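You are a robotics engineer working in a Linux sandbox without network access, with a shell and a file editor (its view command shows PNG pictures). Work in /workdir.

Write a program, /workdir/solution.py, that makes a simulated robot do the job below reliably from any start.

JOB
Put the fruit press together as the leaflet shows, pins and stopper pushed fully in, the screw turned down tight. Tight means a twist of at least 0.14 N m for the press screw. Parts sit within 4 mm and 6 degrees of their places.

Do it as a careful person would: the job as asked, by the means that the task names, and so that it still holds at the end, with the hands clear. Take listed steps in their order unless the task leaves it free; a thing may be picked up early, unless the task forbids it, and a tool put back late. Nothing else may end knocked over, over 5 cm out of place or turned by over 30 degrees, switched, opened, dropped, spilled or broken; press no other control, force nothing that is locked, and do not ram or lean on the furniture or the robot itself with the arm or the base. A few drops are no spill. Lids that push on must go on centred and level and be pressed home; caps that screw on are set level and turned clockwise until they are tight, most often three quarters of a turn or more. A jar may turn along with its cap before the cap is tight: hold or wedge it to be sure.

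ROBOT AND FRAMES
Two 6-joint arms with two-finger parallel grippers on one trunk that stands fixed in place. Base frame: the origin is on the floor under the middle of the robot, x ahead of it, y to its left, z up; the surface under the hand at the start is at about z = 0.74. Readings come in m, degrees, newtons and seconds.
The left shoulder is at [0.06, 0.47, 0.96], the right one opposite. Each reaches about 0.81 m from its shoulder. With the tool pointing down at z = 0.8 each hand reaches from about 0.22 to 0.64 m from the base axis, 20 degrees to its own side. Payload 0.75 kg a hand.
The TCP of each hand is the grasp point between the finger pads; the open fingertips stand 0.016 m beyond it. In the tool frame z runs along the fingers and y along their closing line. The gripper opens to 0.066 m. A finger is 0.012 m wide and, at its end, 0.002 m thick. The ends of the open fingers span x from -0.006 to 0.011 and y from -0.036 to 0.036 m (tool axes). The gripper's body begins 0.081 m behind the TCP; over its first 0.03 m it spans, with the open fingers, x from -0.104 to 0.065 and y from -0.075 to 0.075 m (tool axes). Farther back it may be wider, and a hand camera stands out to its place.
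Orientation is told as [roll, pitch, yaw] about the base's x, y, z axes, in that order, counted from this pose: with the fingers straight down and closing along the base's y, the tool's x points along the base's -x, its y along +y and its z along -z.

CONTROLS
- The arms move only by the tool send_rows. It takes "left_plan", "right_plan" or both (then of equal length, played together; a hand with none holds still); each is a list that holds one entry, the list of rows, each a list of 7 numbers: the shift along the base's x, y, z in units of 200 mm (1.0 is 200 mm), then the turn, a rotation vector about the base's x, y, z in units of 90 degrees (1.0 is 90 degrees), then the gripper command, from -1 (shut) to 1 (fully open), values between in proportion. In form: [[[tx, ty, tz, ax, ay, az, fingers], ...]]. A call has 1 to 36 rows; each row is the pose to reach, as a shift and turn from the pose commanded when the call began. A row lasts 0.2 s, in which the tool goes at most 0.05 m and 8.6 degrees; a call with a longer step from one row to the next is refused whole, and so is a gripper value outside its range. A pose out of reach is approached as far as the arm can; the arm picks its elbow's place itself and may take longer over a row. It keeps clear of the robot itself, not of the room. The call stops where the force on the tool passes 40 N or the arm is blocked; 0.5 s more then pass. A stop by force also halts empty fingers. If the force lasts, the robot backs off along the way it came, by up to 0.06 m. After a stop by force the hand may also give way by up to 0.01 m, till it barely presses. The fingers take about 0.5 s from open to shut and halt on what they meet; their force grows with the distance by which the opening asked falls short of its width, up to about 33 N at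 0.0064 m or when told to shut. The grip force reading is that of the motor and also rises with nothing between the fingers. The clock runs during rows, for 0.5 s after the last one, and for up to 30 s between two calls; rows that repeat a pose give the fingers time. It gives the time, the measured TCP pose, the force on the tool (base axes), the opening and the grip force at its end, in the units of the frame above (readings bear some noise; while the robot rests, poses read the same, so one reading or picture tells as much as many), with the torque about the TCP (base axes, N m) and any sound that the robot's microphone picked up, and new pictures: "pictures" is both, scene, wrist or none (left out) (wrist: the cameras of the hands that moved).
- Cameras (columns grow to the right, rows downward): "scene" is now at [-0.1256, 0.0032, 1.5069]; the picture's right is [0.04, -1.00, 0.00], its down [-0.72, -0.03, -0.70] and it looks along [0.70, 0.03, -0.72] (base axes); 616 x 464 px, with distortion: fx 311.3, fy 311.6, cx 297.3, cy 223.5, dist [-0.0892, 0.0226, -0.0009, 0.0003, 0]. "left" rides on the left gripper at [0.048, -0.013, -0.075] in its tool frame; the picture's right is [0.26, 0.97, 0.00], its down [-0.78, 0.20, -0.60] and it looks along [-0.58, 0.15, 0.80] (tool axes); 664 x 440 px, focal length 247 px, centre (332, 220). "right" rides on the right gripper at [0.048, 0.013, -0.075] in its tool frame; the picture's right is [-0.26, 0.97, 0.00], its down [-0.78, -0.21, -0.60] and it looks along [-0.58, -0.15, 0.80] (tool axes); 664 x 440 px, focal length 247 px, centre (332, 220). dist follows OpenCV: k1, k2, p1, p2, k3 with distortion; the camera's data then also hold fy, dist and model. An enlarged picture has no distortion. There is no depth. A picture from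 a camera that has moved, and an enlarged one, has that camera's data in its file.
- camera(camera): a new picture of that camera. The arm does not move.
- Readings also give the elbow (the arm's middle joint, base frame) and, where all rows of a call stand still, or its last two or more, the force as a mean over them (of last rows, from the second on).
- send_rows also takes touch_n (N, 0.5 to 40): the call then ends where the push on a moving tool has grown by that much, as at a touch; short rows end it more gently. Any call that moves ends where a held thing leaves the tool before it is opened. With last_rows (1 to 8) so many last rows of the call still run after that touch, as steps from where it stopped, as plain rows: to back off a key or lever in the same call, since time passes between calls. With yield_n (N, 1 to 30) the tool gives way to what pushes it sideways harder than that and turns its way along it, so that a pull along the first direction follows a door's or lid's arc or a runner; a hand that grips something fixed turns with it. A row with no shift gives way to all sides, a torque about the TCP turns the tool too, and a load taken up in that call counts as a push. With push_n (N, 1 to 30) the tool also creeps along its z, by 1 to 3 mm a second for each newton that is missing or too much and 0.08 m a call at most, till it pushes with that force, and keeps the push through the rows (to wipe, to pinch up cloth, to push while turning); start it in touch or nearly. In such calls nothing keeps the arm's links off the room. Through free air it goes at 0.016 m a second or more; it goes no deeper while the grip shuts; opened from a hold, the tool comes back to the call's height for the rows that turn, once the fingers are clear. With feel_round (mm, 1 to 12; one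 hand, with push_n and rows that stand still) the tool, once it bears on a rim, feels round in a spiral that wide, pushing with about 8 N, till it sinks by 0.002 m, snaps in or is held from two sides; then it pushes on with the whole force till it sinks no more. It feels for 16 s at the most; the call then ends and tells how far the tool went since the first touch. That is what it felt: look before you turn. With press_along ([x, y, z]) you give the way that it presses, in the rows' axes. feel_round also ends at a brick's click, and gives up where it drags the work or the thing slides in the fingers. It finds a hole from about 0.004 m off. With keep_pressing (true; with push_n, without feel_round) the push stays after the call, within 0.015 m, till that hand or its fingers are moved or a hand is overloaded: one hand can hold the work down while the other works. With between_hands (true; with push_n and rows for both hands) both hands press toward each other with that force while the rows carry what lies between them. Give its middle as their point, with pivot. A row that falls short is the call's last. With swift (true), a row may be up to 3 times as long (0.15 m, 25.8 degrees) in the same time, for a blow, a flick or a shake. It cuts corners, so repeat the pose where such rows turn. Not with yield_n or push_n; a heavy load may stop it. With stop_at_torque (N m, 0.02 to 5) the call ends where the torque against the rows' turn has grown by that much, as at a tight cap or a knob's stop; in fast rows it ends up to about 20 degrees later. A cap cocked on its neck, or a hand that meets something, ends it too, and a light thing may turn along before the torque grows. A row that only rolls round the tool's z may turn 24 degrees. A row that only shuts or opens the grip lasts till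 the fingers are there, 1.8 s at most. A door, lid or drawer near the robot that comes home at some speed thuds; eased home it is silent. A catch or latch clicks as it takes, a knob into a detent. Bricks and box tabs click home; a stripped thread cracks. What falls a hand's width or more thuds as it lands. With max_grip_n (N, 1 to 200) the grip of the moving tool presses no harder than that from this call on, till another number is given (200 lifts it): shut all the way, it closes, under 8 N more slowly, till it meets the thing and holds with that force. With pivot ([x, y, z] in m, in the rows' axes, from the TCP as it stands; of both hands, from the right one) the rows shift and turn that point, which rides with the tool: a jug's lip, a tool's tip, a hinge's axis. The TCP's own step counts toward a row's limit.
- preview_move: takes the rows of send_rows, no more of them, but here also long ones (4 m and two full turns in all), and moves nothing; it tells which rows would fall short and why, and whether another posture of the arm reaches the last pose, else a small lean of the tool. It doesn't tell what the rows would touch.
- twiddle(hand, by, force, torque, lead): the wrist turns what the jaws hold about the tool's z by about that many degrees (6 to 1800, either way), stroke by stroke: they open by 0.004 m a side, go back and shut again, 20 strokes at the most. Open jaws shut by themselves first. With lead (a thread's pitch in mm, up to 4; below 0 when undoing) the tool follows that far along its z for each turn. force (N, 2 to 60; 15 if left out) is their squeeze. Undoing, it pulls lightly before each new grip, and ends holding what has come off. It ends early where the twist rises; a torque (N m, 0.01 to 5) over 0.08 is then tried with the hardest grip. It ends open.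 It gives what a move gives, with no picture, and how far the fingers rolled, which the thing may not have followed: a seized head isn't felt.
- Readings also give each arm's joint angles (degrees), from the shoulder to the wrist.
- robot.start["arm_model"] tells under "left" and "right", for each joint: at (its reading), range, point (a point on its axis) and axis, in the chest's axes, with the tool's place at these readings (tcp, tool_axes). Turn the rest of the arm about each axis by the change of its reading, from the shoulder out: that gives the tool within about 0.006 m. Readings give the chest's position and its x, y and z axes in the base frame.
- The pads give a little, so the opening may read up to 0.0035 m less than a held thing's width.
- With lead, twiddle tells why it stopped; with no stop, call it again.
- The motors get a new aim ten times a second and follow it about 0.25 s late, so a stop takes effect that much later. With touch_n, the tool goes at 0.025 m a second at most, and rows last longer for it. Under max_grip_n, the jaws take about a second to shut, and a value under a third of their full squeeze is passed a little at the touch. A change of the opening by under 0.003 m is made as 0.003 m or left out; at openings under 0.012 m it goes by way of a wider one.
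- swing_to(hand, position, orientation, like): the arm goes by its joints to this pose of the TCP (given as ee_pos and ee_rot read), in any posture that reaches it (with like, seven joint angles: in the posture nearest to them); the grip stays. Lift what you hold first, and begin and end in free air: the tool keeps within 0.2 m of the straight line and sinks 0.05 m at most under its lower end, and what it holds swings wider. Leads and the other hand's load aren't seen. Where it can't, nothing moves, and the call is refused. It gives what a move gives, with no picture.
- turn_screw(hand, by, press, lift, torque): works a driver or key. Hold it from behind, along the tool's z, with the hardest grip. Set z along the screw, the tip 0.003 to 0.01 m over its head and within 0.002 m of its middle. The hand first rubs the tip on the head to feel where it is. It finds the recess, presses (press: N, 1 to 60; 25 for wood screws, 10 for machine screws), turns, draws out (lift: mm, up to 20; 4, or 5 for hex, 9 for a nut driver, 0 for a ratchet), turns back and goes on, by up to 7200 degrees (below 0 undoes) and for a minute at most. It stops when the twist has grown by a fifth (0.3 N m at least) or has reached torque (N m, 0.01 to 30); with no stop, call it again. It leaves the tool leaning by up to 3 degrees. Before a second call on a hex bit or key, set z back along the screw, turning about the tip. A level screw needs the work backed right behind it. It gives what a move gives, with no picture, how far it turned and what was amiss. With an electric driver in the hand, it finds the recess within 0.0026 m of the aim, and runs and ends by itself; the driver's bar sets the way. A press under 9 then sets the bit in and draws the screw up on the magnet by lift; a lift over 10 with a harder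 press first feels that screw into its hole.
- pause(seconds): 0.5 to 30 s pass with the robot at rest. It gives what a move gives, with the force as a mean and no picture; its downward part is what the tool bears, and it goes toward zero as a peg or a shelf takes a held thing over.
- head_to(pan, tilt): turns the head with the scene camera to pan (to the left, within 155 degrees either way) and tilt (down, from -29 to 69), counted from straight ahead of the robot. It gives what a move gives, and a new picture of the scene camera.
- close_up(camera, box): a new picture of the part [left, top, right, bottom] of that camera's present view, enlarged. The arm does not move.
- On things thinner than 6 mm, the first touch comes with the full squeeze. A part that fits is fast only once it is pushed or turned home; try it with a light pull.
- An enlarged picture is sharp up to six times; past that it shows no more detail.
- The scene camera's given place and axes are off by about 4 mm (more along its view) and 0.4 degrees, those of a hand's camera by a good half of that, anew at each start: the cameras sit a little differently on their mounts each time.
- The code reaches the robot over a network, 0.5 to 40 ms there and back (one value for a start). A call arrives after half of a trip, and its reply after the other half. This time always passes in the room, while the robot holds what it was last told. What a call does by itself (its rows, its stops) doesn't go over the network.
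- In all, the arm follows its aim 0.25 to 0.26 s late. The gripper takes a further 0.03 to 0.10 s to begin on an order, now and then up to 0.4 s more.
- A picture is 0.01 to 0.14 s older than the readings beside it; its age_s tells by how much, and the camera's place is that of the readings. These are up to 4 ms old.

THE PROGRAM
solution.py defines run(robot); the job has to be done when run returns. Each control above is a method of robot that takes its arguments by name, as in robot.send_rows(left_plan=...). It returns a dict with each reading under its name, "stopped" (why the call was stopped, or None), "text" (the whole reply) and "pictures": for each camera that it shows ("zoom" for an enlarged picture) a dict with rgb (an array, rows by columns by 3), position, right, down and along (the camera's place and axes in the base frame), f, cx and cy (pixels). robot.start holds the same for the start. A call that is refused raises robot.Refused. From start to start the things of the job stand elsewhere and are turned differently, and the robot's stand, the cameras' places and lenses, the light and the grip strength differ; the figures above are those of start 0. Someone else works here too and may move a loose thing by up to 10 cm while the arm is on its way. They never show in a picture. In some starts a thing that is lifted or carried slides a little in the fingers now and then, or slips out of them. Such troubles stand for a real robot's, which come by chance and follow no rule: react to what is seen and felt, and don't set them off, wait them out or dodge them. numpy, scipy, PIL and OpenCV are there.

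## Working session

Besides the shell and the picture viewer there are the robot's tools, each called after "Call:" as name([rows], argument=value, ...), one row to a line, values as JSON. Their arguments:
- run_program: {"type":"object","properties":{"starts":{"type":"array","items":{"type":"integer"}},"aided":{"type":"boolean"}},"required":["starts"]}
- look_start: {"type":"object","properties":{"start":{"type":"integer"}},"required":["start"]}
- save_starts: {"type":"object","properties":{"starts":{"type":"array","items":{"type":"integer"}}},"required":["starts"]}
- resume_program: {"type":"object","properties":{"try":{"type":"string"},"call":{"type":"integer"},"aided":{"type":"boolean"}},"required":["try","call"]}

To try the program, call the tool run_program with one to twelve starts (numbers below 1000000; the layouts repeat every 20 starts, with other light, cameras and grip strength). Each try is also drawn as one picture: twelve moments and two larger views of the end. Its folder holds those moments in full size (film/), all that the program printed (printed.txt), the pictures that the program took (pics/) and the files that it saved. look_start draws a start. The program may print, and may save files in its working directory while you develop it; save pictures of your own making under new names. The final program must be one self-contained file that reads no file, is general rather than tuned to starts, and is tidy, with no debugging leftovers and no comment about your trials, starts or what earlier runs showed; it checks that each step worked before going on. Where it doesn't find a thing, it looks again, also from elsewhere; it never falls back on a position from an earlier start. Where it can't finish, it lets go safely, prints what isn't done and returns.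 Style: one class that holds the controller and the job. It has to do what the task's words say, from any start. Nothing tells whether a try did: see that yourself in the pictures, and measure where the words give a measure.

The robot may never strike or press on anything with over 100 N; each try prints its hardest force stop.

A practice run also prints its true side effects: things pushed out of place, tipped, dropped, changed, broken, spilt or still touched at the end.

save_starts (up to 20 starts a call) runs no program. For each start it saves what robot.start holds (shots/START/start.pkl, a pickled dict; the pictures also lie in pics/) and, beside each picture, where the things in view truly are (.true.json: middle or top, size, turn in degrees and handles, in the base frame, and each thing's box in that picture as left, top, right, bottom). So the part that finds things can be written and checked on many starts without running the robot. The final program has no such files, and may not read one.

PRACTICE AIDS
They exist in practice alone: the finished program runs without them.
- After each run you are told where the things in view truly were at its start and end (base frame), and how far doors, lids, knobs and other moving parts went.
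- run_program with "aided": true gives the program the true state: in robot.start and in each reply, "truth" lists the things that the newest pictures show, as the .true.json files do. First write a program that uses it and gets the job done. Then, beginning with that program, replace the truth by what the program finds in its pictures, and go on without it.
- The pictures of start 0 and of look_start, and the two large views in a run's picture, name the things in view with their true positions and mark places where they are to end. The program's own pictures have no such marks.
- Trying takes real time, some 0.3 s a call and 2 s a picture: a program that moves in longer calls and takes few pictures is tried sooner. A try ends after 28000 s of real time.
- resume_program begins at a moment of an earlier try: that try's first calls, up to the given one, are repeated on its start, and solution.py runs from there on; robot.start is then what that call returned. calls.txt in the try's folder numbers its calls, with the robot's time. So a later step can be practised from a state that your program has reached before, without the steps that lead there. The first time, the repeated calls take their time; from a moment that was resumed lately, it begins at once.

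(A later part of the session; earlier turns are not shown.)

```bash
cd /workdir && cat src/a_geometry.py
```

```text
"""Put the fruit press together with two soft arms.

Every thing is known by its shape. Its place, and the true place of each hand, is found by fitting
the edges of these shapes to the pictures. Poses are 4 x 4 matrices in the base frame, in metres.
"""
from collections import Counter
from contextlib import suppress
from itertools import chain, product
from types import SimpleNamespace as Record

import cv2
import numpy as np
from scipy.optimize import linear_sum_assignment
from scipy.spatial.transform import Rotation

MM = 0.001
TABLE = 0.74
UP = np.array([0.0, 0.0, 1.0])
STILL = np.zeros(3)
CELL = 0.003
BANDS = [np.array([0.52, y, TABLE]) for y in (-0.34, 0.03, 0.4)]


# ---------------------------------------------------------------- poses

def turn(axis, degrees):
    """The rotation matrix about the axis 'x', 'y' or 'z'."""
    c, s = np.cos(np.radians(degrees)), np.sin(np.radians(degrees))
    return np.array({'x': [[1, 0, 0], [0, c, -s], [0, s, c]],
                     'y': [[c, 0, s], [0, 1, 0], [-s, 0, c]],
                     'z': [[c, -s, 0], [s, c, 0], [0, 0, 1]]}[axis])


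def pose_of(position, axes):
    pose = np.eye(4)
    pose[:3, :3], pose[:3, 3] = axes, position
    return pose


def at(x=0, y=0, z=0, yaw=0, pitch=0, roll=0):
    """A pose given in millimetres and degrees."""
    return pose_of(np.array([x, y, z]) * MM, turn('z', yaw) @ turn('y', pitch) @ turn('x', roll))


def inverse(pose):
    return pose_of(-pose[:3, 3] @ pose[:3, :3], pose[:3, :3].T)


def carry(pose, points):
    """Points of a body in the frame in which its pose (or each of a stack of poses) is given."""
    return points @ np.swapaxes(pose[..., :3, :3], -1, -2) + pose[..., None, :3, 3]


def shifted(pose, shift):
    return pose_of(pose[:3, 3] + shift, pose[:3, :3])


def twisted(pose, twist):
    """The pose shifted by twist[:3] and turned about its own origin by twist[3:], in base axes."""
    return pose_of(pose[:3, 3] + twist[:3], Rotation.from_rotvec(twist[3:]).as_matrix() @ pose[:3, :3])


def twist_between(start, end):
    rotation = Rotation.from_matrix(end[:3, :3] @ start[:3, :3].T).as_rotvec()
    return np.r_[end[:3, 3] - start[:3, 3], rotation]


def gap(start, end):
    """How far two poses are apart, in millimetres and degrees."""
    twist = twist_between(start, end)
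    return np.linalg.norm(twist[:3]) / MM, np.degrees(np.linalg.norm(twist[3:]))


def spread(shift, angle, axes=np.eye(3)):
    """The twists by which a pose is uncertain, as columns; given in millimetres and degrees."""
    sizes = np.r_[np.broadcast_to(shift, 3) * MM, np.radians(np.broadcast_to(angle, 3))]
    return (np.kron(np.eye(2), axes) * sizes)[:, sizes > 0]


def unit(vector):
    return np.asarray(vector) / np.linalg.norm(vector)


def bearing(vector):
    return np.degrees(np.arctan2(vector[1], vector[0]))


def wrapped(degrees, period=360):
    return (degrees + period / 2) % period - period / 2


# ---------------------------------------------------------------- arms

SIDE = {'left': 1, 'right': -1}
OTHER = {'left': 'right', 'right': 'left'}
SHOULDER = {hand: np.array([0.06, 0.47 * side, 0.96]) for hand, side in SIDE.items()}
JOINT_SIGNS = {hand: np.array([-side, 1, 1, -side, 1, -side]) for hand, side in SIDE.items()}
UPPER_ARM, FOREARM, WRIST = np.array([0.0595, 0, 0.3]), 0.3, 0.1997
FINGERS_DOWN = np.diag([-1.0, 1.0, -1.0])
STIFFNESS = np.array([160, 170, 300, 42, 70, 14])
JOINT_RANGE = np.array([(-170, -100, 16, -171, 4, -172), (170, 67, 170, 171, 122, 172)])
OPEN = 0.066


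def tool_axes(heading, tilt, roll=0):
    """The tool, tilted from straight down toward a heading; at a roll of zero its camera is underneath."""
    return turn('z', heading) @ turn('y', -tilt) @ FINGERS_DOWN @ turn('z', roll)


def links(hand, joints):
    """The frames of the six links and of the tool, for joint angles in degrees."""
    upper = turn('z', joints[0]) @ turn('y', joints[1])
    fore = upper @ turn('y', joints[2] - 90)
    rolled = fore @ turn('x', joints[3])
    bent = rolled @ turn('y', joints[4])
    tool = bent @ turn('x', joints[5]) @ turn('y', 90)
    elbow = SHOULDER[hand] + upper @ UPPER_ARM
    wrist = elbow + FOREARM * fore[:, 0]
    return Record(tool=pose_of(wrist + WRIST * tool[:, 2], tool), upper=pose_of(SHOULDER[hand], upper),
                  fore=pose_of(elbow, fore), pivots=np.array([SHOULDER[hand]] * 2 + [elbow] + [wrist] * 3),
                  axes=np.array([UP, upper[:, 1], upper[:, 1], fore[:, 0], rolled[:, 1], tool[:, 2]]))


def jacobian(arm, point=None):
    """The twist of the tool, or of a point that rides on it, for a turn of one degree in each joint."""
    point = arm.tool[:3, 3] if point is None else point
    return np.radians(np.c_[np.cross(arm.axes, point - arm.pivots), arm.axes].T)


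def solve_arm(hand, pose):
    """The joint angles for a pose of the tool, the wrist always bent the same way; None if it is out of reach."""
    wrist = pose[:3, 3] - WRIST * pose[:3, 2] - SHOULDER[hand]
    upper, span = np.linalg.norm(UPPER_ARM), np.linalg.norm(wrist)
    if not 0.2 < span < upper + FOREARM - 0.001:
        return None
    crook = np.degrees(np.arctan2(UPPER_ARM[0], UPPER_ARM[2]))
    rise = np.arcsin(wrist[2] / span) + np.arccos((span ** 2 + upper ** 2 - FOREARM ** 2) / (2 * upper * span))
    bend = np.arccos((span ** 2 - upper ** 2 - FOREARM ** 2) / (2 * upper * FOREARM))
    waist, shoulder, elbow = bearing(wrist), 90 - crook - np.degrees(rise), np.degrees(bend) + crook
    rest = (turn('z', waist) @ turn('y', shoulder + elbow - 90)).T @ pose[:3, :3] @ turn('y', -90)
    roll, pitch, spin = np.degrees([np.arctan2(rest[1, 0], -rest[2, 0]), np.arccos(np.clip(rest[0, 0], -1, 1)),
                                    np.arctan2(rest[0, 1], rest[0, 2])])
    joints = np.array([waist, shoulder, elbow, roll, pitch, spin])
    return joints if (np.clip(joints, *JOINT_RANGE) == joints).all() else None


def joint_give(arm, force, point):
    """By how many degrees each joint gives way to a force at a point."""
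    return np.degrees(np.cross(arm.axes, point - arm.pivots) @ force / STIFFNESS)


def joint_play(arm, weight=0.0):
    """By how many degrees each joint sags under the arm and its load, and by how many friction holds it back."""
    tool = arm.tool[:3, :3] * 0.1
    levers = np.array([arm.pivots[2] - arm.pivots[1], arm.pivots[3] - arm.pivots[2], tool[:, 2], tool[:, 0]])
    softness = np.array([[0, 0, 0, 0], [3.57, 2.41, 1.9, -0.6], [0, 1.1, 1.2, -0.4],
                         [0, 0, 4.3, -1.2], [0, 0, 1.9, -1.3], [0, 0, 0, -1.3]])
    sag = (arm.axes * (softness @ np.cross(levers, -UP))).sum(axis=1) + joint_give(arm, -weight * UP, arm.tool[:3, 3])
    return sag, np.array([0.16, 0.53 + 0.5 * abs(sag[1]), 0.43, 0.18, 0.24, 0.16])


# ---------------------------------------------------------------- shapes, in millimetres

def lines(corners, closed=False):
    """Straight edges from corner to corner."""
    corners = np.array(corners, float) * MM
    features = []
    for a, b in zip(corners, np.roll(corners, -1, axis=0)[:None if closed else -1]):
        count = int(np.clip(np.linalg.norm(b - a) / 0.005, 3, 16))
        share = 0.05 + 0.9 * (np.arange(count)[:, None] + 0.5) / count
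        features.append(('edge', np.eye(4), (a + share * (b - a), np.tile((b - a) / count, (count, 1)))))
    return features


def ring(radius, z, half_angle=180):
    """A round edge about the z axis, or the part of it that lies about the x axis."""
    count = int(np.clip(radius * half_angle / 130, 16 if half_angle == 180 else 7, 80))
    step = np.radians(2 * half_angle / count)
    angle = (np.arange(count) + 0.5 - count / 2) * step
    radial = radius * MM * np.c_[np.cos(angle), np.sin(angle), 0 * angle]
    return [('edge', np.eye(4), (radial + z * MM * UP, step * np.cross(UP, radial)))]


def frame(half_x, half_y, z):
    return lines([(-half_x, -half_y, z), (half_x, -half_y, z), (half_x, half_y, z), (-half_x, half_y, z)], True)


def barrel(radius, low, high):
    """The outline of a round body about the z axis."""
    return [('barrel', np.eye(4), np.array([radius, low, high]) * MM)]


def tube(radius, low, high, bore=-1000):
    """Round matter about the z axis."""
    return [('solid', at(z=(low + high) / 2), np.r_[np.array([radius, radius, (high - low) / 2, bore]) * MM, 1])]


def block(x, y, z):
    """Matter that fills three ranges."""
    ranges = np.array([x, y, z], float)
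    return [('solid', at(*ranges.mean(axis=1)), np.r_[np.ptp(ranges, axis=1) / 2 * MM, -1, 0])]


def box(half_x, half_y, low, high):
    posts = [lines([(x, y, low), (x, y, high)])[0] for x in (-half_x, half_x) for y in (-half_y, half_y)]
    return block((-half_x, half_x), (-half_y, half_y), (low, high)) + frame(half_x, half_y, high) + posts


def rod(radius, low, high):
    return tube(radius, low, high) + barrel(radius, low, high)


def placed(pose, features):
    return [(kind, pose @ own, data) for kind, own, data in features]


def shape(colour, features):
    """Gather features into arrays: edges, outlines, solids, points on the solids and points within them."""
    edges = [(carry(pose, data[0]), data[1] @ pose[:3, :3].T) for kind, pose, data in features if kind == 'edge']
    solids = [(pose, data) for kind, pose, data in features if kind == 'solid']
    skin, core = [], []
    for pose, (x, y, z, bore, is_round) in solids:
        ticks = [np.linspace(-half, half, int(half / 0.007) + 2) for half in (x, y, z)]
        if is_round:
            angle = np.linspace(0, 2 * np.pi, int(x / 0.002) + 6, endpoint=False)
            skin.append(carry(pose, np.array([(x * np.cos(a), x * np.sin(a), h) for a in angle for h in ticks[2]])))
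        else:
            grid = np.stack(np.meshgrid(*ticks), axis=-1).reshape(-1, 3)
            skin.append(carry(pose, grid[(abs(abs(grid) - (x, y, z)) < 1e-9).sum(axis=1) >= 2]))
        reach = (x + bore) / 2 / x if bore > 0 else 0.6
        star = np.array([(1, 0, 0.6), (-1, 0, 0.6), (0, 1, -0.6), (0, -1, -0.6)]) * (reach * x, reach * y, z)
        core.append(carry(pose, star))
    return Record(colour=colour, barrels=[(pose, data) for kind, pose, data in features if kind == 'barrel'],
                  points=np.concatenate([edge[0] for edge in edges] + [np.zeros((0, 3))]),
                  steps=np.concatenate([edge[1] for edge in edges] + [np.zeros((0, 3))]),
                  frames=np.array([pose for pose, _ in solids]), sizes=np.array([size for _, size in solids]),
                  skin=np.concatenate(skin), core=np.concatenate(core))


PLATFORM, SLOT_FLOOR, SOCKET_TOP, SOCKET_FLOOR = 36.1, 24.1, 74, 24
STAVE_RADIUS, STAVE_SHOULDER, STAVE_TOP = 60.8, 87.8, 115
CAP_TOP, BAR_HEIGHT, FINGERTIP = 179, 98, np.array([3.6, 0, 15.3])
LEAD, CRANK, TIGHTENING_FORCE = 0.008, 0.04, 10
SPOUT = at(-152.9, 0, 32.2, pitch=90)
PIN_HOLES = [at(-12.5, y, 60.4, pitch=90) for y in (-98, 98)]
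POCKETS = [at(x, y, 4) for x in (-30, 30) for y in (96, 32, -32, -96)]
HOLDERS = {f'stave {k}': ('rack', pocket) for k, pocket in enumerate(POCKETS)}
HOLDERS |= {'yoke': ('stand', at(z=4)), 'screw': ('block', at(z=4))}
HOLDERS |= {name: ('cradle', at(14.4, y, 21, pitch=90)) for name, y in (('pin 0', 42), ('pin 1', 0), ('stopper', -42))}
STEPS = ('wide hoop', 'narrow hoop', 'plunger', 'cap', 'yoke', 'pin 0', 'pin 1', 'screw')
PARTS = (*(f'stave {k}' for k in range(8)), *STEPS, 'stopper')
ATTEMPTS = 12


def base_shape():
    parts = tube(126.7, 0, 44.1, 120.6) + ring(126.7, 44.1) + ring(120.6, 44.1) + tube(121, 0, 22)
    parts += tube(76.9, 22, PLATFORM, 68.5) + tube(53.2, 22, PLATFORM) + ring(76.9, PLATFORM)
    slot = lines([(x, y, PLATFORM) for x, y in ((65.4, -20.15), (53.25, -20.15), (53.25, 20.15), (65.4, 20.15))])
    for k in range(8):
        parts += placed(at(yaw=22.5 + 45 * k), slot + ring(68.5, PLATFORM, 15))
    for y, hole in zip((-98, 98), PIN_HOLES):
        parts += placed(at(y=y), box(12.5, 14.9, 30, SOCKET_TOP) + frame(7.7, 10.8, SOCKET_TOP))
        parts += placed(hole, ring(4.6, 0))
    parts += placed(SPOUT, rod(10.4, 0, 24) + ring(10.4, 0) + ring(7.6, 0))
    foot = lines([(130, -11.6, 5.2), (146.1, -11.6, 5.2), (146.1, 11.6, 5.2), (130, 11.6, 5.2)])
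    for k in range(4):
        parts += placed(at(yaw=45 + 90 * k), foot + block((126, 146), (-11.6, 11.6), (0, 5.2)))
    return shape('red', parts)


def stave_shape():
    """A stave stands on its origin; x is the way that its round face looks."""
    parts = []
    for radius, low, high in ((67.6, 0, STAVE_SHOULDER), (62.5, STAVE_SHOULDER, STAVE_TOP)):
        side = np.sqrt(radius ** 2 - 19.4 ** 2)
        outline = [(side, -19.4), (54, -19.4), (54, 19.4), (side, 19.4)]
        parts += block((54, side), (-19.4, 19.4), (low, high)) + block((side, radius - 0.7), (-10, 10), (low, high))
        for x, y in outline:
            parts += lines([(x, y, low), (x, y, high)])
        parts += ring(radius, high, 16)
        if low == 0:
            parts += lines([(x, y, 0) for x, y in outline]) + ring(radius, 0, 16)
        else:
            parts += lines([(x, y, high) for x, y in outline])
    return shape('warm', placed(at(-STAVE_RADIUS), parts))


def hoop_shape(colour, outer, inner, height):
    rims = ring(outer, height) + ring(inner, height) + ring(outer, 0) + ring(inner, 0)
    return shape(colour, tube(outer, 0, height, inner) + barrel(outer, 0, height) + rims)


def yoke_shape():
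    """The yoke stands on its origin, its legs on the x axis."""
    half = placed(at(98), box(9.7, 6.95, 0, 182)[:1] + frame(9.7, 6.95, 0))
    half += block((18, 80), (-6.95, 6.95), (200.6, 222.2))
    half += placed(at(87.5, 0, 201.4, pitch=45), block((-17, 17), (-6.95, 6.95), (-11, 11)))
    for y in (-6.95, 6.95):
        half += lines([(107.7, y, 0), (107.7, y, 202.1), (82.2, y, 222.2), (19, y, 222.2)])
        half += lines([(88.3, y, 0), (88.3, y, 180.7), (72.2, y, 200.6), (19, y, 200.6)])
    nut = rod(18, 198.7, 224.6) + ring(18, 198.7) + ring(18, 224.6) + ring(10, 224.6)
    return shape('red', half + placed(at(yaw=180), half) + nut)


def screw_shape():
    """The screw stands on its tip, its bar along the y axis."""
    hub = rod(15, 86, 107) + ring(15, 86) + ring(15, 107) + ring(12, 110)
    arm = placed(at(z=98, roll=90), rod(5.9, 15, 50) + tube(8.3, 50, 63) + barrel(8.6, 54.5, 57.5))
    return shape('any', hub + rod(7.6, 0, 86) + arm + placed(at(yaw=180), arm))


def pin_shape(shank):
    """A pin or the stopper: its origin is the middle of its shank, z the way that it is pushed."""
    head = rod(9, -33, -12) + ring(7, -35) + ring(9, -33) + ring(9, -12)
    return shape('warm', head + rod(shank, -12, 12))


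def cradle_shape():
    """Each pin has a saddle for its head and a notched post for its shank."""
    parts = box(27.2, 64.6, 0, 5.2)
    for y, notch in ((42, 4.5), (0, 4.5), (-42, 6.5)):
        parts += block((-20.5, 2), (y - 7, y + 7), (5, 12)) + block((7.5, 14.5), (y - notch, y + notch), (5, 21.5 - notch))
        for side in (1, -1):
            parts += block((7.5, 14.5), sorted((y + side * notch, y + side * (notch + 4))), (5, 21))
    return shape('warm', parts)


def finger_shape(side):
    """A finger in the tool frame of a shut gripper."""
    def edge(*corners):
        return lines([(x, side * y, z) for x, y, z in corners])

    parts = edge((8, -0.1, 15.2), (-0.9, -0.1, 15.3), (-24.1, 6.3, -49.3))
    parts += edge((8.9, 2.8, 14.7), (16.1, 17.5, -20.5))
    for x, y, z in (((-3, 9), (0, 4), (8, 15.5)), ((-7, 11), (1, 8), (-3, 8)), ((-12, 14), (2, 14), (-17, -3)),
                    ((-18, 18), (3, 22), (-34, -17)), ((-25, 28), (5, 38), (-81, -34))):
        parts += block(x, sorted(side * value for value in y), z)
    form = shape('any', parts)
    blade = [(x, side * y, 15.5 - back) for back in (0, 3, 6, 10, 14, 19, 25, 32, 40, 48, 56)
             for x in np.linspace(-1.5 - 0.36 * back, 9 + 0.2 * back, 3 + back // 18)
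             for y in np.linspace(0.05 * back, 2.8 + 0.42 * back, 2 + back // 24)]
    form.skin = np.r_[np.array(blade) * MM, form.skin[form.skin[:, 2] < -0.04]]
    return form


def hand_shape(side):
    parts = block((-28, 28), (-75, 75), (-108, -81)) + block((-28, 28), (-32, 32), (-215, -108))
    parts += block((-104, -58), (-23, 23), (-128, -81)) + block((-58, -28), (-20, 20), (-135, -105))
    parts += block((43, 66), sorted((-3 * side, -27 * side)), (-97, -73))
    return shape('any', parts)


SHAPES = {
    'base': base_shape(),
    'rack': shape('warm', box(47.8, 127.9, 0, 15.6)),
    'leaflet': shape('any', placed(at(130, pitch=30), block((0, 100), (-220, 330), (0, 300)))),
    'stand': shape('warm', box(121.7, 19.9, 0, 45.8)),
    'block': shape('warm', box(21.8, 21.8, 0, 46.1) + ring(8.5, 46.1)),
    'cradle': cradle_shape(),
    'stave': stave_shape(),
    'wide hoop': hoop_shape('any', 72.3, 69.6, 26),
    'narrow hoop': hoop_shape('any', 67.9, 64.9, 16),
    'plunger': shape('warm', rod(52.1, 1, 14.1) + ring(52.1, 14.1) + ring(50.1, 16.1) + ring(52.1, 1)
                     + rod(15, 14.1, 133) + ring(15, 133) + ring(13, 135)),
    'cap': shape('warm', rod(19.6, 0, 20) + ring(19.6, 20) + ring(19.6, 0) + ring(16.2, 0)),
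    'yoke': yoke_shape(),
    'screw': screw_shape(),
    'pin': pin_shape(3.85),
    'stopper': pin_shape(5.9),
    'trunk': shape('any', block((-100, 175), (-600, 600), (740, 845))),
    'upper arm': shape('any', block((-25, 70), (-30, 30), (0, 330))),
    'forearm': shape('any', block((-20, 320), (-32, 32), (-28, 28))),
}


def grasps(width, opening, place, headings, tilts, bother=0.0, reach=0, rolls=(0, 180)):
    """Poses of the tool on a part; the place lies so far beyond the tool's point, toward the fingertips."""
    return [Record(pose=pose_of(np.array(place) * MM, tool_axes(heading, tilt, roll)) @ at(-reach / 3, 0, -reach),
                   width=width * MM, opening=opening * MM, bother=bother + 0.3 * (roll == 180))
            for heading in headings for tilt in tilts for roll in rolls]


SLANTS = range(10, 71, 10)
GRASPS = {
    'stave': grasps(8.5, 26, (-2.5, 0, 108), (90, -90), SLANTS) + grasps(8.5, 26, (-2.5, 0, 112), (90, -90), SLANTS, 0.5)
    + grasps(38.8, 52, (-4, 0, 104), (0,), range(40, 81, 10), 0.2)
    + grasps(38.8, 52, (-4, 0, 107), (0,), range(40, 81, 10), 0.5, 5)
    + grasps(38.8, 52, (-2.5, 0, 108.5), (0,), range(40, 71, 10), 1, 12)
    + grasps(38.8, 52, (-2.5, 0, 109), (0,), range(40, 71, 10), 1.5, 15),
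    'wide hoop': grasps(2.7, 26, (71, 0, 22), (90, -90), SLANTS[:4], reach=10),
    'narrow hoop': grasps(3, 26, (66.4, 0, 12.5), (90, -90), SLANTS[:4], reach=10),
    'plunger': grasps(30, 56, (0, 0, 124), (0,), SLANTS),
    'cap': grasps(39.2, 60, (0, 0, 13), (0,), SLANTS, reach=7),
    'yoke': grasps(25.9, 52, (0, 0, 211.6), range(45, 136, 10), (90,), rolls=(90, -90)),
    'screw': grasps(30, 54, (0, 0, 97), (80, 90, 100), range(50, 91, 10))
    + grasps(15.2, 36, (0, 0, 64), range(-40, 41, 10), range(65, 91, 5), 0.5, 5),
    'pin': grasps(18, 38, (0, 0, -24), (0,), range(150, 59, -10), reach=7)
    + grasps(18, 38, (0, 0, -24), (0,), range(150, 59, -10), 0.5, 11),
}
GRASPS['stopper'] = GRASPS['pin']
RESCUES = {
    'stave': sum((grasps(38.8, 56, (x, 0, z), (heading,), range(40, 141, 10), 2 + (76 - z) / 20, reach)
                  for heading, x in ((0, -1.4), (180, -2.4)) for reach in (9, 12) for z in (76, 48, 20)), [])
    + grasps(13.6, 32, (0, 0, 72), (90, -90), range(40, 141, 10), 2, 0),
    'plunger': grasps(30, 54, (0, 0, 105), (0,), range(40, 141, 10), 2, 6),
    'cap': grasps(39.2, 60, (0, 0, 8), (0,), range(80, 171, 10), 2, 9),
    'screw': grasps(15.2, 36, (0, 0, 64), range(-60, 61, 15), range(70, 131, 10), 2, 9),
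    'pin': grasps(18, 38, (0, 0, -24), (0,), (170, 50, 40), 2, 11)
    + grasps(18, 26, (0, 0, -24), (0,), range(50, 131, 20), 2, 11),
}
RESCUES['stopper'] = RESCUES['pin']
TURNS = {kind: range(0, 360, 15) for kind in GRASPS} | {'stave': (0,), 'yoke': (0, 180), 'screw': (0, 180)}
WEIGHTS = {'stave': 0.3, 'wide hoop': 1.2, 'narrow hoop': 0.7, 'plunger': 1.0, 'yoke': 3.4, 'screw': 1.2}


LOOSENESS = {'pin': ((0.7, 0.7, 1.5), (3, 3, 0)), 'stopper': ((0.7, 0.7, 1.5), (3, 3, 0)),
             'stave': ((0.8, 0.6, 0.5), (0.8, 3, 1)), 'yoke': ((0.8, 0.8, 0.7), (1, 0.3, 0.3)),
             'screw': ((1, 1, 1.5), (1, 1, 8)), 'plunger': ((1.3, 1.3, 0.5), (0.4, 0.4, 0))}


def rested(kind, pose):
    """A part turned as in this pose, with its middle over the origin and its lowest point level with it."""
    skin = carry(pose, SHAPES[kind].skin)
    return shifted(pose, -np.r_[skin[:, :2].mean(axis=0), skin[:, 2].min()])


def stances(kind, pitches, spins=(0,)):
    """Poses of a part that is tipped by these angles toward every side."""
    return [rested(kind, at(yaw=yaw, pitch=pitch) @ at(yaw=spin)) for pitch, spin in product(pitches, spins)
            for yaw in (range(0, 360, 15) if pitch % 180 else (0,))]


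def twins(kind, pose):
    """The poses in which a part fills nearly the same room, turned over about its middle."""
    skin = SHAPES[kind].skin
    middle = pose_of((skin.min(axis=0) + skin.max(axis=0)) / 2, np.eye(3))
    flips = {'stave': ((0, 0), (0, 180), (180, 0), (180, 180)), 'cap': ((0, 0), (0, 180))}.get(kind, ((0, 0),))
    return [pose @ middle @ at(yaw=yaw, pitch=pitch) @ inverse(middle) for yaw, pitch in flips]


def postures(kind, pose):
    """The poses that a part may take without leaving what it stands in."""
    if kind == 'screw':
        return [pose @ at(yaw=yaw) for yaw in range(0, 180, 15)]
    return [pose @ at(pitch=lean) for lean in ((0, 8, -8) if kind == 'stave' else (0,))]


FACING = [at(yaw=yaw) for yaw in range(-40, 41, 10)]
STEADY = {'stave': stances('stave', (90,), (0, 180)), 'plunger': stances('plunger', (0, 107)),
          'cap': stances('cap', (0, 180, 90)), 'yoke': stances('yoke', (87,), (90, -90)),
          'screw': stances('screw', (94,), (0, 180)), 'pin': stances('pin', (90,)), 'stopper': stances('stopper', (90,)),
          'wide hoop': stances('wide hoop', (0,)), 'narrow hoop': stances('narrow hoop', (0,))}
PROPPED = {'stave': stances('stave', (10, 40, 70, 110, 140, 170), (0, 180)) + stances('stave', (65, 90, 115), (90, -90)),
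           'plunger': stances('plunger', (20, 45, 70, 90, 125)), 'cap': stances('cap', (30, 60, 120, 150)),
           'yoke': stances('yoke', (15, 40, 65, 110), (90, 60, 120)),
           'screw': stances('screw', (20, 45, 70, 94, 120), (0, 45, 90, 135)),
           'pin': stances('pin', (0, 45, 70, 110, 135)), 'stopper': stances('stopper', (0, 45, 70, 110, 135)),
           'wide hoop': stances('wide hoop', (15, 35, 60, 90)), 'narrow hoop': stances('narrow hoop', (15, 35, 60, 90))}


def seat(pose, depth, least, play, axis=-UP, lead=0, most=None, turns=None, snug=''):
    """A place for a part, and how it goes in along the axis, in millimetres.

    Depths count from the mouth, where the part begins to have so little play: that of the place, and the least and
    most for letting go. Before the mouth it may have to be led in over some way. The fingers may brush things of
    the snug kind.
    """
    most = min(depth, least + 12) if most is None else most
    return Record(pose=pose, axis=axis, depth=depth * MM, least=least * MM, most=most * MM, play=play * MM,
                  lead=lead * MM, turns=turns, snug=snug)


def squared(meant, tool):
    """How a part moves as the fingers of this tool shut on it, when the grasp was meant to have that pose."""
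    middle = tool[:3, 1] * ((tool[:3, 3] - meant[:3, 3]) @ tool[:3, 1])
    return twisted(meant, np.r_[middle, np.cross(meant[:3, 1], tool[:3, 1])]) @ inverse(meant)


def cheapest(options):
    return min(options, key=lambda option: option.cost, default=Record(cost=np.inf))


def kind_of(name):
    return name.rstrip(' 0123456789')


def distances(points, frames, sizes):
    """The distance of each point from each solid, below zero within it."""
    local = abs(np.einsum('nmi,mij->nmj', points[:, None] - frames[:, :3, 3], frames[:, :3, :3], optimize=True))
    over = local - sizes[:, :3]
    radius, is_round = np.hypot(local[..., 0], local[..., 1]), sizes[:, 4] > 0
    over[..., 0] = np.where(is_round, np.maximum(radius - sizes[:, 0], sizes[:, 3] - radius), over[..., 0])
    over[..., 1] = np.where(is_round, -1, over[..., 1])
    return np.linalg.norm(np.maximum(over, 0), axis=2) + np.minimum(over.max(axis=2), 0)


def hidden(points, eye, frames, sizes):
    """Which points a solid hides from the eye."""
    rays = eye - points
    way = rays / np.linalg.norm(rays, axis=1)[:, None]
    centres = frames[:, :3, 3] - eye
    ray, solid = np.nonzero((centres ** 2).sum(axis=1) - (way @ centres.T) ** 2 < (sizes[:, :3] ** 2).sum(axis=1))
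    start = np.einsum('ni,nij->nj', points[ray] - frames[solid, :3, 3], frames[solid, :3, :3])
    step = np.einsum('ni,nij->nj', rays[ray], frames[solid, :3, :3]) + 1e-12
    size = sizes[solid] - np.array([1, 1, 1, -1, 0]) * 0.3 * MM
    walls = np.array([(-size[:, :3] - start) / step, (size[:, :3] - start) / step])
    enter, leave = np.maximum(walls.min(axis=0).max(axis=1), 0), np.minimum(walls.max(axis=0).min(axis=1), 1)
    pace = (step[:, :2] ** 2).sum(axis=1)
    nearest = -(start[:, :2] * step[:, :2]).sum(axis=1) / pace
    miss = ((start[:, :2] + nearest[:, None] * step[:, :2]) ** 2).sum(axis=1)
    outer, inner = (np.sqrt(np.maximum(np.maximum(radius, 0) ** 2 - miss, 0) / pace) for radius in size[:, [0, 3]].T)
    enter = np.where(size[:, 4] > 0, np.maximum(enter, nearest - outer), enter)
    leave = np.where(size[:, 4] > 0, np.minimum(leave, nearest + outer), leave)
    in_bore = (enter >= nearest - inner) & (leave <= nearest + inner)
    return np.isin(np.arange(len(points)), ray[(leave > enter) & ~in_bore])


# ---------------------------------------------------------------- pictures

def colour_masks(rgb):
    """Where a picture is red, and where it has the colour of wood or brass."""
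    red, green, blue = np.log(cv2.blur(rgb, (3, 3)) + 6.0).transpose(2, 0, 1)
    return {'red': (red - green > 0.62) & (green - blue < 0.45), 'any': np.ones(red.shape, bool),
            'warm': (red - blue > 0.25) & (green - blue > 0.16) & (red - green < 0.3 + (green - blue))}


def edge_distances(rgb, gate):
    """For eight directions, the distance of each pixel from an edge of that direction within the gate."""
    smooth = cv2.GaussianBlur(16 * np.sqrt(rgb.astype(np.float32)), (0, 0), 1.0)
    across, down = (cv2.Sobel(smooth, -1, *order) for order in ((1, 0), (0, 1)))
    best = (across ** 2 + down ** 2).argmax(axis=2)[..., None]
    across, down = (np.take_along_axis(slope, best, 2)[..., 0] for slope in (across, down))
    edges = cv2.Canny((4 * across).astype(np.int16), (4 * down).astype(np.int16), 45, 80, L2gradient=True)
    rows, columns = np.nonzero((edges > 0) & gate)
    direction = np.arctan2(down[rows, columns], across[rows, columns]) * 8 / np.pi
    maps = []
    for k in range(8):
        free = np.ones(edges.shape, np.uint8)
        chosen = abs(wrapped(direction - k, 8)) < 0.9
        free[rows[chosen], columns[chosen]] = 0
        maps.append(np.minimum(cv2.distanceTransform(free, cv2.DIST_L2, 3), 99))
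    return np.array(maps)


def pixels(image, where):
    """The values of an image at the nearest pixels."""
    column, row = (np.clip(where[..., k] + 0.5, 0, image.shape[1 - k] - 1).astype(int) for k in (0, 1))
    return image[row, column]


def nearest_edges(image, gate, where, normals, radius):
    """How far along each normal the likeliest edge lies, and how strong it is."""
    offsets = np.arange(-radius - 1, radius + 1.01, 0.5)
    scan = where[:, None] + offsets[:, None] * normals[:, None]
    profile = 0
    for aside in (-1.5, 0, 1.5):
        line = (scan + aside * normals[:, None, ::-1] * (1, -1)).astype(np.float32)
        profile = profile + cv2.remap(image, line[..., 0], line[..., 1], cv2.INTER_LINEAR) / 3
    slope = np.linalg.norm(profile[:, 2:] - profile[:, :-2], axis=2)
    before, middle, after = slope[:, :-2], slope[:, 1:-1], slope[:, 2:]
    peaks = (middle >= before) & (middle > after) & (middle > 2.5) & pixels(gate, scan[:, 2:-2])
    merit = peaks * np.sqrt(np.minimum(middle, 30)) * np.exp(-1.4 * (offsets[2:-2] / radius) ** 2)
    best = np.arange(len(where)), merit.argmax(axis=1)
    fine = 0.25 * (before - after)[best] / np.minimum((before - 2 * middle + after)[best], -1e-6)
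    return offsets[2:-2][best[1]] + np.clip(fine, -0.3, 0.3), middle[best] * peaks[best]
```

```bash
cd /workdir && cat src/b_vision.py src/c_search.py
```

```text
class PressBuilder:
    """Sees the parts, moves the arms and builds the press."""

    def __init__(self, robot):
        self.robot = robot
        self.random = np.random.default_rng(1)
        self.pose, self.shape, self.parent = {}, {}, {}
        self.arms, self.done, self.tried = {}, {}, Counter()
        self.lost, self.strayed, self.shaken = set(), set(), set()
        self.ready = self.tight = False
        for hand, side in SIDE.items():
            self.arms[hand] = Record(joints=None, read=None, width=OPEN, aim=None, grip=OPEN, holds=None, held_width=0.0,
                                     way_back=UP, error=np.zeros(30), doubt=np.eye(30), trim=np.zeros(6), adrift=False,
                                     post=None)
            along, right = unit([-0.5767, 0.1528 * side, 0.8025]), unit([0.256 * side, 0.9667, 0])
            down = unit(np.cross(along, right))
            mount = pose_of([0.0476, -0.0128 * side, -0.0746], np.array([np.cross(down, along), down, along]).T)
            self.add(hand, hand_shape(side), np.eye(4))
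            self.add(hand + ' camera', None, mount, hand)
            self.add(hand + ' grip', None, np.eye(4), hand)
            for finger in (1, -1):
                self.add(f'{hand} finger {finger}', finger_shape(finger), np.eye(4), hand)
            for link in ('upper arm', 'forearm'):
                self.add(f'{hand} {link}', SHAPES[link], np.eye(4))
        self.add('trunk', SHAPES['trunk'], np.eye(4))
        self.note(robot.start)

    # ------------------------------------------------------------ the model of the room

    def add(self, name, form, pose, parent=None):
        self.pose[name], self.parent[name] = pose, parent
        if form is not None:
            self.shape[name] = form

    def family(self, name):
        """A body and all that rides on it."""
        riders = [self.family(child) for child, parent in self.parent.items() if parent == name]
        return sum(riders, [name])

    def put(self, name, pose):
        change = pose @ inverse(self.pose[name])
        for member in self.family(name)[1:]:
            self.pose[member] = change @ self.pose[member]
        self.pose[name] = pose

    def things(self):
        """The bodies that are not part of the robot."""
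        return [name for name in self.shape if name.split()[0] not in SIDE]

    def others(self, name):
        """The things that do not belong to this one."""
        return [thing for thing in self.things() if thing not in self.family(name)]

    def visible(self, name):
        """Those of a body's family that have edges to see."""
        return [member for member in self.family(name) if member in self.shape and len(self.shape[member].points)]

    def solids(self, names):
        frames = [self.pose[name] @ self.shape[name].frames for name in names]
        sizes = [self.shape[name].sizes for name in names]
        return np.concatenate(frames + [np.zeros((0, 4, 4))]), np.concatenate(sizes + [np.zeros((0, 5))])

    def outline(self, name, eye):
        """Points on the edges of a body as seen from the eye, and the step along the edge at each."""
        form, pose = self.shape[name], self.pose[name]
        points, steps = [carry(pose, form.points)], [form.steps @ pose[:3, :3].T]
        for own, (radius, low, high) in form.barrels:
            axes = pose @ own
            x, y, _ = carry(inverse(axes), eye[None])[0]
            count = int(np.clip((high - low) / 0.004, 2, 12))
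            heights = low + (high - low) * (np.arange(count) + 0.5) / count
            for sign in (1, -1):
                angle = np.arctan2(y, x) + sign * np.arccos(min(1, radius / (np.hypot(x, y) + 1e-9)))
                points.append(carry(axes, np.outer(heights, UP) + radius * np.array([np.cos(angle), np.sin(angle), 0])))
                steps.append(np.tile(axes[:3, 2] * (high - low) / count, (count, 1)))
        return np.concatenate(points), np.concatenate(steps)

    # ------------------------------------------------------------ seeing

    def view_of(self, camera, picture):
        rgb = np.ascontiguousarray(picture['rgb'])
        view = Record(camera=camera, eye=camera + ' camera', f=picture['f'], rgb=rgb, maps={},
                      centre=np.array([picture['cx'], picture['cy']]), size=np.array(rgb.shape[1::-1]),
                      image=cv2.GaussianBlur(rgb.astype(np.float32), (0, 0), 0.7), colours=colour_masks(rgb))
        view.gates = {colour: cv2.dilate(mask.astype(np.uint8), np.ones((7, 7))) > 0
                      for colour, mask in view.colours.items()}
        return view

    def look(self, camera, points=None, margin=0.012):
        """A picture from a camera, enlarged to the given points as far as that stays sharp."""
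        if points is None:
            return self.view_of(camera, self.robot.camera(camera=camera)['pictures'][camera])
        lens = self.robot.start['pictures'][camera]
        size = np.array(lens['rgb'].shape[1::-1])
        local = carry(inverse(self.pose[camera + ' camera']), np.asarray(points))
        depth = np.maximum(local[:, 2:], 0.03)
        slopes = local[:, :2] / depth
        squares = (slopes ** 2).sum(axis=1)[:, None]
        bend = lens['dist'][:2] if lens.get('dist') is not None else (0, 0)
        where = lens['f'] * slopes * (1 + bend[0] * squares + bend[1] * squares ** 2) + (lens['cx'], lens['cy'])
        border = lens['f'] * margin / depth
        low, high = np.clip([(where - border).min(axis=0), (where + border).max(axis=0)], 0, size)
        half = size * np.clip(((high - low) / size).max(), 1 / 6, 0.99) / 2
        middle = np.clip((low + high) / 2, half, size - half)
        reply = self.robot.close_up(camera=camera, box=np.r_[middle - half, middle + half].tolist())
        return self.view_of(camera, reply['pictures']['zoom'])

    def project(self, view, points):
        """Where points lie in a view, and how far ahead of the camera."""
        eye = self.pose[view.eye]
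        local = (points - eye[:3, 3]) @ eye[:3, :3]
        return view.centre + view.f * local[..., :2] / np.maximum(local[..., 2:], 0.005), local[..., 2]

    def finger_mask(self, view):
        """The part of a hand camera's picture that its own fingers cover."""
        mask = np.zeros(view.size[::-1], np.uint8)
        blade = np.array([(8.5, -0.5, 16), (-1.5, -0.5, 16), (9.5, 3.5, 16), (-25, 6, -50), (22, 5, -43),
                          (21, 27, -43), (-25, 27, -50)])
        knuckle = np.array([(x, y, z) for x, z in ((21, -42), (27, -46), (30, -54), (-26, -52), (-26, -81))
                            for y in (5, 41)])
        for finger in (1, -1):
            for piece in (blade, knuckle):
                corners = carry(self.pose[f'{view.camera} finger {finger}'], piece * (1, finger, 1) * MM)
                hull = cv2.convexHull(self.project(view, corners)[0].astype(np.int32))
                cv2.fillConvexPoly(mask, hull, 1)
        return cv2.dilate(mask, np.ones((7, 7))) > 0

    def samples(self, view, names):
        """The points on the edges of these bodies that a view should show, and how they move in it."""
        eye = self.pose[view.eye]
        outlines = [self.outline(name, eye[:3, 3]) for name in names]
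        points, steps = (np.concatenate(column) for column in zip(*outlines))
        owner = np.repeat(np.arange(len(names)), [len(outline[0]) for outline in outlines])
        where, depth = self.project(view, points)
        along = self.project(view, points + steps)[0] - self.project(view, points - steps)[0]
        length = np.linalg.norm(along, axis=1) / 2
        keep = (depth > 0.015) & (length > 0.3) & ((where > 3) & (where < view.size - 4)).all(axis=1)
        if view.camera in SIDE and not names[0].startswith(view.camera):
            keep &= ~pixels(self.finger_mask(view), where)
        screens = [name for name in self.shape if name != 'leaflet' and not name.startswith(view.camera)]
        keep[keep] = ~hidden(points[keep], eye[:3, 3], *self.solids(screens))
        where, depth = where[keep], depth[keep]
        slopes = (where - view.centre) / view.f
        motion = (eye[:3, :2].T - slopes[..., None] * eye[:3, 2]) * (view.f / depth)[:, None, None]
        return Record(view=view, names=names, points=points[keep], owner=owner[keep], where=where, motion=motion,
                      steps=along[keep] / 2, normals=along[keep, ::-1] * (0.5, -0.5) / length[keep, None],
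                      weights=np.minimum(length[keep] / 4, 1),
                      level=abs(steps[keep, 2]) < 0.5 * np.linalg.norm(steps[keep], axis=1),
                      colours=np.array([self.shape[name].colour for name in names])[owner[keep]])

    def sensitivity(self, seen, free):
        """How the samples move in their picture with each of the free twists."""
        columns = []
        for name, twists in free.items():
            family = self.family(name)
            sign = np.isin(seen.names, family)[seen.owner] - float(seen.view.eye in family)
            lever = (seen.points - self.pose[name][:3, 3])[:, None]
            moves = np.concatenate([seen.motion, np.cross(lever, seen.motion)], axis=2)
            columns.append(sign[:, None, None] * moves @ twists)
        return np.concatenate(columns, axis=2)

    def edge_gaps(self, view, colour, where, normals):
        """How far it is from these pixels to the next edge of like direction."""
        if colour not in view.maps:
            view.maps[colour] = edge_distances(view.rgb, view.gates[colour])
        direction = np.round(np.arctan2(normals[..., 1], normals[..., 0]) * 8 / np.pi).astype(int) % 8
        spot = np.clip(where + 0.5, 0, view.size - 1).astype(int)
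        return view.maps[colour][direction, spot[..., 1], spot[..., 0]]

    def nudge(self, free, amounts):
        for name, twists in free.items():
            self.put(name, twisted(self.pose[name], twists @ amounts[:twists.shape[1]]))
            amounts = amounts[twists.shape[1]:]

    def hunt(self, views, free, names):
        """The amounts of the free twists that bring most edges onto edges, searched at random from coarse to fine."""
        groups = []
        for view in views:
            seen = self.samples(view, names)
            moves = self.sensitivity(seen, free)
            useful = seen.weights * (abs(moves).max(axis=(1, 2)) > 0.05)
            chosen = self.random.random(len(useful)) < useful * 260 / max(useful.sum(), 260)
            for colour in set(seen.colours[chosen]):
                part = chosen & (seen.colours == colour)
                groups.append((view, colour, seen.where[part], seen.normals[part], moves[part].astype(np.float32)))
        size = sum(twists.shape[1] for twists in free.values())
        if not groups:
            return np.zeros(size)
        across = np.concatenate([np.einsum('ni,nik->nk', group[3], group[4]) for group in groups])
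        metric = across.T @ across / len(across)
        blur = np.clip(np.sqrt(np.trace(metric)) / 3, 1.5, 9)
        trials = self.random.normal(0, 1.3, (3000, size))
        trials[0] = 0
        for _ in range(6):
            score = -1.5 * (trials ** 2).sum(axis=1)
            for view, colour, where, normals, moves in groups:
                moved = where + (trials.astype(np.float32) @ moves.reshape(-1, size).T).reshape(len(trials), -1, 2)
                score += (1 / (1 + (self.edge_gaps(view, colour, moved, normals) / blur) ** 2)).sum(axis=1)
            best = trials[np.argsort(-score)[:40]]
            noise = np.linalg.cholesky(np.linalg.inv(2 * np.eye(size) + metric / (0.6 * blur) ** 2))
            trials = np.r_[best, np.repeat(best, 20, axis=0) + self.random.normal(size=(800, size)) @ noise.T]
            blur = max(0.6 * blur, 1.2)
        return best[0]

    def fit(self, views, free, names=None, hunt=True):
        """Move the free bodies, within their spreads, until the edges of the named ones lie on those in the views.

        Returns for each named body how many of its edge points were in view and what share of them was met.
        """
        names = names or self.things()
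        amounts = np.zeros(sum(twists.shape[1] for twists in free.values()))
        if hunt:
            amounts = self.hunt(views, free, names)
            self.nudge(free, amounts)
        for radius in (4, 3, 2, 2):
            rows, misses, weights, owners, shown, level = [], [], [], [], [], []
            for view in views:
                seen = self.samples(view, names)
                miss, strength = np.zeros((2, len(seen.where)))
                for colour in set(seen.colours):
                    part = seen.colours == colour
                    miss[part], strength[part] = nearest_edges(view.image, view.gates[colour], seen.where[part],
                                                               seen.normals[part], radius)
                rows.append(np.einsum('ni,nik->nk', seen.normals, self.sensitivity(seen, free)))
                misses.append(miss)
                weights.append(seen.weights * np.minimum(strength / 12, 1))
                owners.append(seen.owner)
                shown.append(seen.weights)
                level.append(seen.level)
            rows, misses, weights, owners, shown = map(np.concatenate, (rows, misses, weights, owners, shown))
            step = np.zeros_like(amounts)
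            for scale in np.geomspace(radius / 2, radius / 5, 6):
                trust = weights / (1 + ((misses - rows @ step) / scale) ** 2)
                normal = rows.T @ (rows * trust[:, None]) + np.eye(len(step))
                step = np.linalg.solve(normal, rows.T @ (trust * misses) - amounts)
            self.nudge(free, step)
            amounts = amounts + step
        met = shown * (weights > 0) * (abs(misses - rows @ step) < 0.8)
        result = Record(amount={}, share={}, doubt={})
        for index, name in enumerate(names):
            result.amount[name] = shown[owners == index].sum()
            result.share[name] = met[owners == index].sum() / (result.amount[name] + 3)
        result.met, result.overall = met.sum(), met.sum() / (shown.sum() + 3)
        result.shown, result.evidence = shown.sum(), met.sum() - 0.4 * shown.sum()
        result.level_evidence = (met - 0.4 * shown) @ np.concatenate(level)
        covariance = np.linalg.inv(normal)
        for name, twists in free.items():
            count = twists.shape[1]
            result.doubt[name] = twists @ covariance[:count, :count] @ twists.T
            covariance = covariance[count:, count:]
        return result


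    def looseness(self, name):
        """The twists by which a thing that nothing holds may be off its known pose."""
        sizes = (2.5, 3) if name in self.strayed else LOOSENESS.get(kind_of(name), (1.2, (1.5, 1.5, 0)))
        return spread(*sizes if kind_of(name) in GRASPS else ((1, 1, 0), (0, 0, 0.5)), self.pose[name][:3, :3])

    def match(self, views, name):
        """How well a body meets the views just where it is known to be."""
        pose = self.pose[name]
        result = self.fit(views, {name: spread(0.01, 0.01)}, self.visible(name), hunt=False)
        self.put(name, pose)
        return result

    def review(self, views, name, guesses, enough=0.8):
        """Fit a thing from each of these poses, keep the best fit and return it."""
        found = []
        for pose in guesses:
            self.put(name, pose)
            result = self.fit(views, {name: self.looseness(name)}, self.visible(name))
            found.append((result.evidence - 2 * bool(found), result, self.pose[name]))
            if result.overall > enough and result.met > 40:
                break
        _, result, pose = max(found, key=lambda match: match[0])
        self.put(name, pose)
        return result

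    def unexplained(self, view, name):
        """The view without the edges that belong to other things."""
        known = np.zeros(view.size[::-1], np.uint8)
        seen = self.samples(view, self.others(name))
        ends = np.stack([seen.where - 0.6 * seen.steps, seen.where + 0.6 * seen.steps], axis=1)
        cv2.polylines(known, list(ends.round().astype(np.int32)), False, 1, 3)
        return Record(**vars(view) | {'maps': {}, 'gates': {colour: gate & (known == 0)
                                                            for colour, gate in view.gates.items()}})

    def relief(self, name, corner, size):
        """How high the other things rise over the table, in square cells that begin at a corner."""
        cells = np.stack(np.meshgrid(*[np.arange(0, side, CELL) for side in size], [0], indexing='ij'), axis=-1)
        heights = np.zeros(cells.shape[:2])
        for frame, sizes in zip(*self.solids([thing for thing in self.others(name) if thing != 'leaflet'])):
            inside = distances(cells.reshape(-1, 3) + [*corner, frame[2, 3]], frame[None], sizes[None]) < -MM
            top = frame[2, 3] + abs(frame[2, :3]) @ sizes[:3] - TABLE
            heights = np.maximum(heights, top * inside.reshape(heights.shape))
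        return heights

    def search(self, name, view, middle, reach, stances, tries, highest=MM):
        """Look for a thing that rests in one of these stances on whatever lies within reach of the middle.

        Returns the best matches, each as its merit and its pose. The model is left as it was.
        """
        known, family = self.pose[name], self.visible(name)
        self.put(name, at())
        view, border = self.unexplained(view, name), np.add(reach, (0.16, 0.16))
        heights = self.relief(name, middle[:2] - border, 2 * border)
        step = np.clip(3 * np.linalg.norm(self.pose[view.eye][:3, 3] - middle) / view.f, 0.003, 0.005)
        ticks = [np.arange(-half, half + 1e-6, step) for half in np.broadcast_to(reach, 2)]
        grid = np.stack(np.meshgrid(*ticks, [0]), axis=-1).reshape(-1, 3)
        leads = []
        for stance in stances:
            self.put(name, shifted(stance, middle))
            feet = self.random.permutation(self.bounds(name) - middle)[:50]
            under = np.clip((feet[:, :2] + grid[:, None, :2] + border) / CELL + 0.5, 0, np.subtract(heights.shape, 1))
            rise = np.maximum(heights[tuple(under.astype(int).T)].T - feet[:, 2], 0).max(axis=1)
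            shifts = (grid + rise[:, None] * UP)[rise < highest]
            shifts = shifts[self.colour_share(view, family, shifts, 6) > 0.4]
            colour = self.colour_share(view, family, shifts, 40)
            shifts, colour = shifts[colour > 0.5], colour[colour > 0.5]
            if len(shifts):
                score = colour + 2 * self.edge_share(view, family, shifts) - shifts[:, 2]
                leads += [(score[k], shifted(self.pose[name], shifts[k])) for k in np.argsort(-score)[:100]]
        leads.sort(key=lambda lead: -lead[0])
        tried, found = [], []
        for _, pose in leads:
            if len(tried) < tries and all(max(np.divide(gap(pose, other), (12, 25))) > 1 for other in tried):
                tried.append(pose)
                self.put(name, pose)
                doubt = spread((3, 3, 0), (0, 0, 6 * (len(stances) > 1))) if pose[2, 2] > 0.999 else spread(3, 7)
                result = self.fit([view], {name: doubt}, family)
                merit = result.overall * self.colour_share(view, family, np.zeros((1, 3)), 40)[0]
                found.append((merit * min(1, result.shown / 25), self.pose[name]))
        self.put(name, known)
        return sorted(found, key=lambda match: -match[0])

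    def colour_share(self, view, names, shifts, count):
        """For each shift of these bodies, the share of their inner points that has the right colour in the view."""
        shares = []
        for colour in {self.shape[name].colour for name in names} - {'any'}:
            core = np.concatenate([carry(self.pose[name], self.shape[name].core) for name in names
                                   if self.shape[name].colour == colour])
            core = core[np.unique(np.linspace(0, len(core) - 1, count).astype(int))]
            shares.append(pixels(view.colours[colour], self.project(view, core + shifts[:, None])[0]).mean(axis=1))
        return np.mean(shares, axis=0) if shares else np.ones(len(shifts))

    def edge_share(self, view, names, shifts):
        """For each shift of these bodies, about which share of their edges lies on edges of the view."""
        eye = self.pose[view.eye][:3, 3] - np.median(shifts, axis=0)
        shares = []
        for name in names:
            points, steps = self.outline(name, eye)
            chosen = self.random.permutation(np.flatnonzero(~hidden(points, eye, *self.solids(names))))
            chosen = chosen[:max(20, 90 // len(names))]
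            where = self.project(view, points[chosen] + shifts[:, None])[0]
            along = self.project(view, points[chosen] + steps[chosen] + shifts[:, None])[0] - where
            gaps = self.edge_gaps(view, self.shape[name].colour, where, along[..., ::-1] * (1, -1))
            inside = ((where > 0) & (where < view.size)).all(axis=2)
            shares.append(inside / (1 + (gaps / 2.5) ** 2))
        return np.concatenate(shares, axis=1).mean(axis=1)
```

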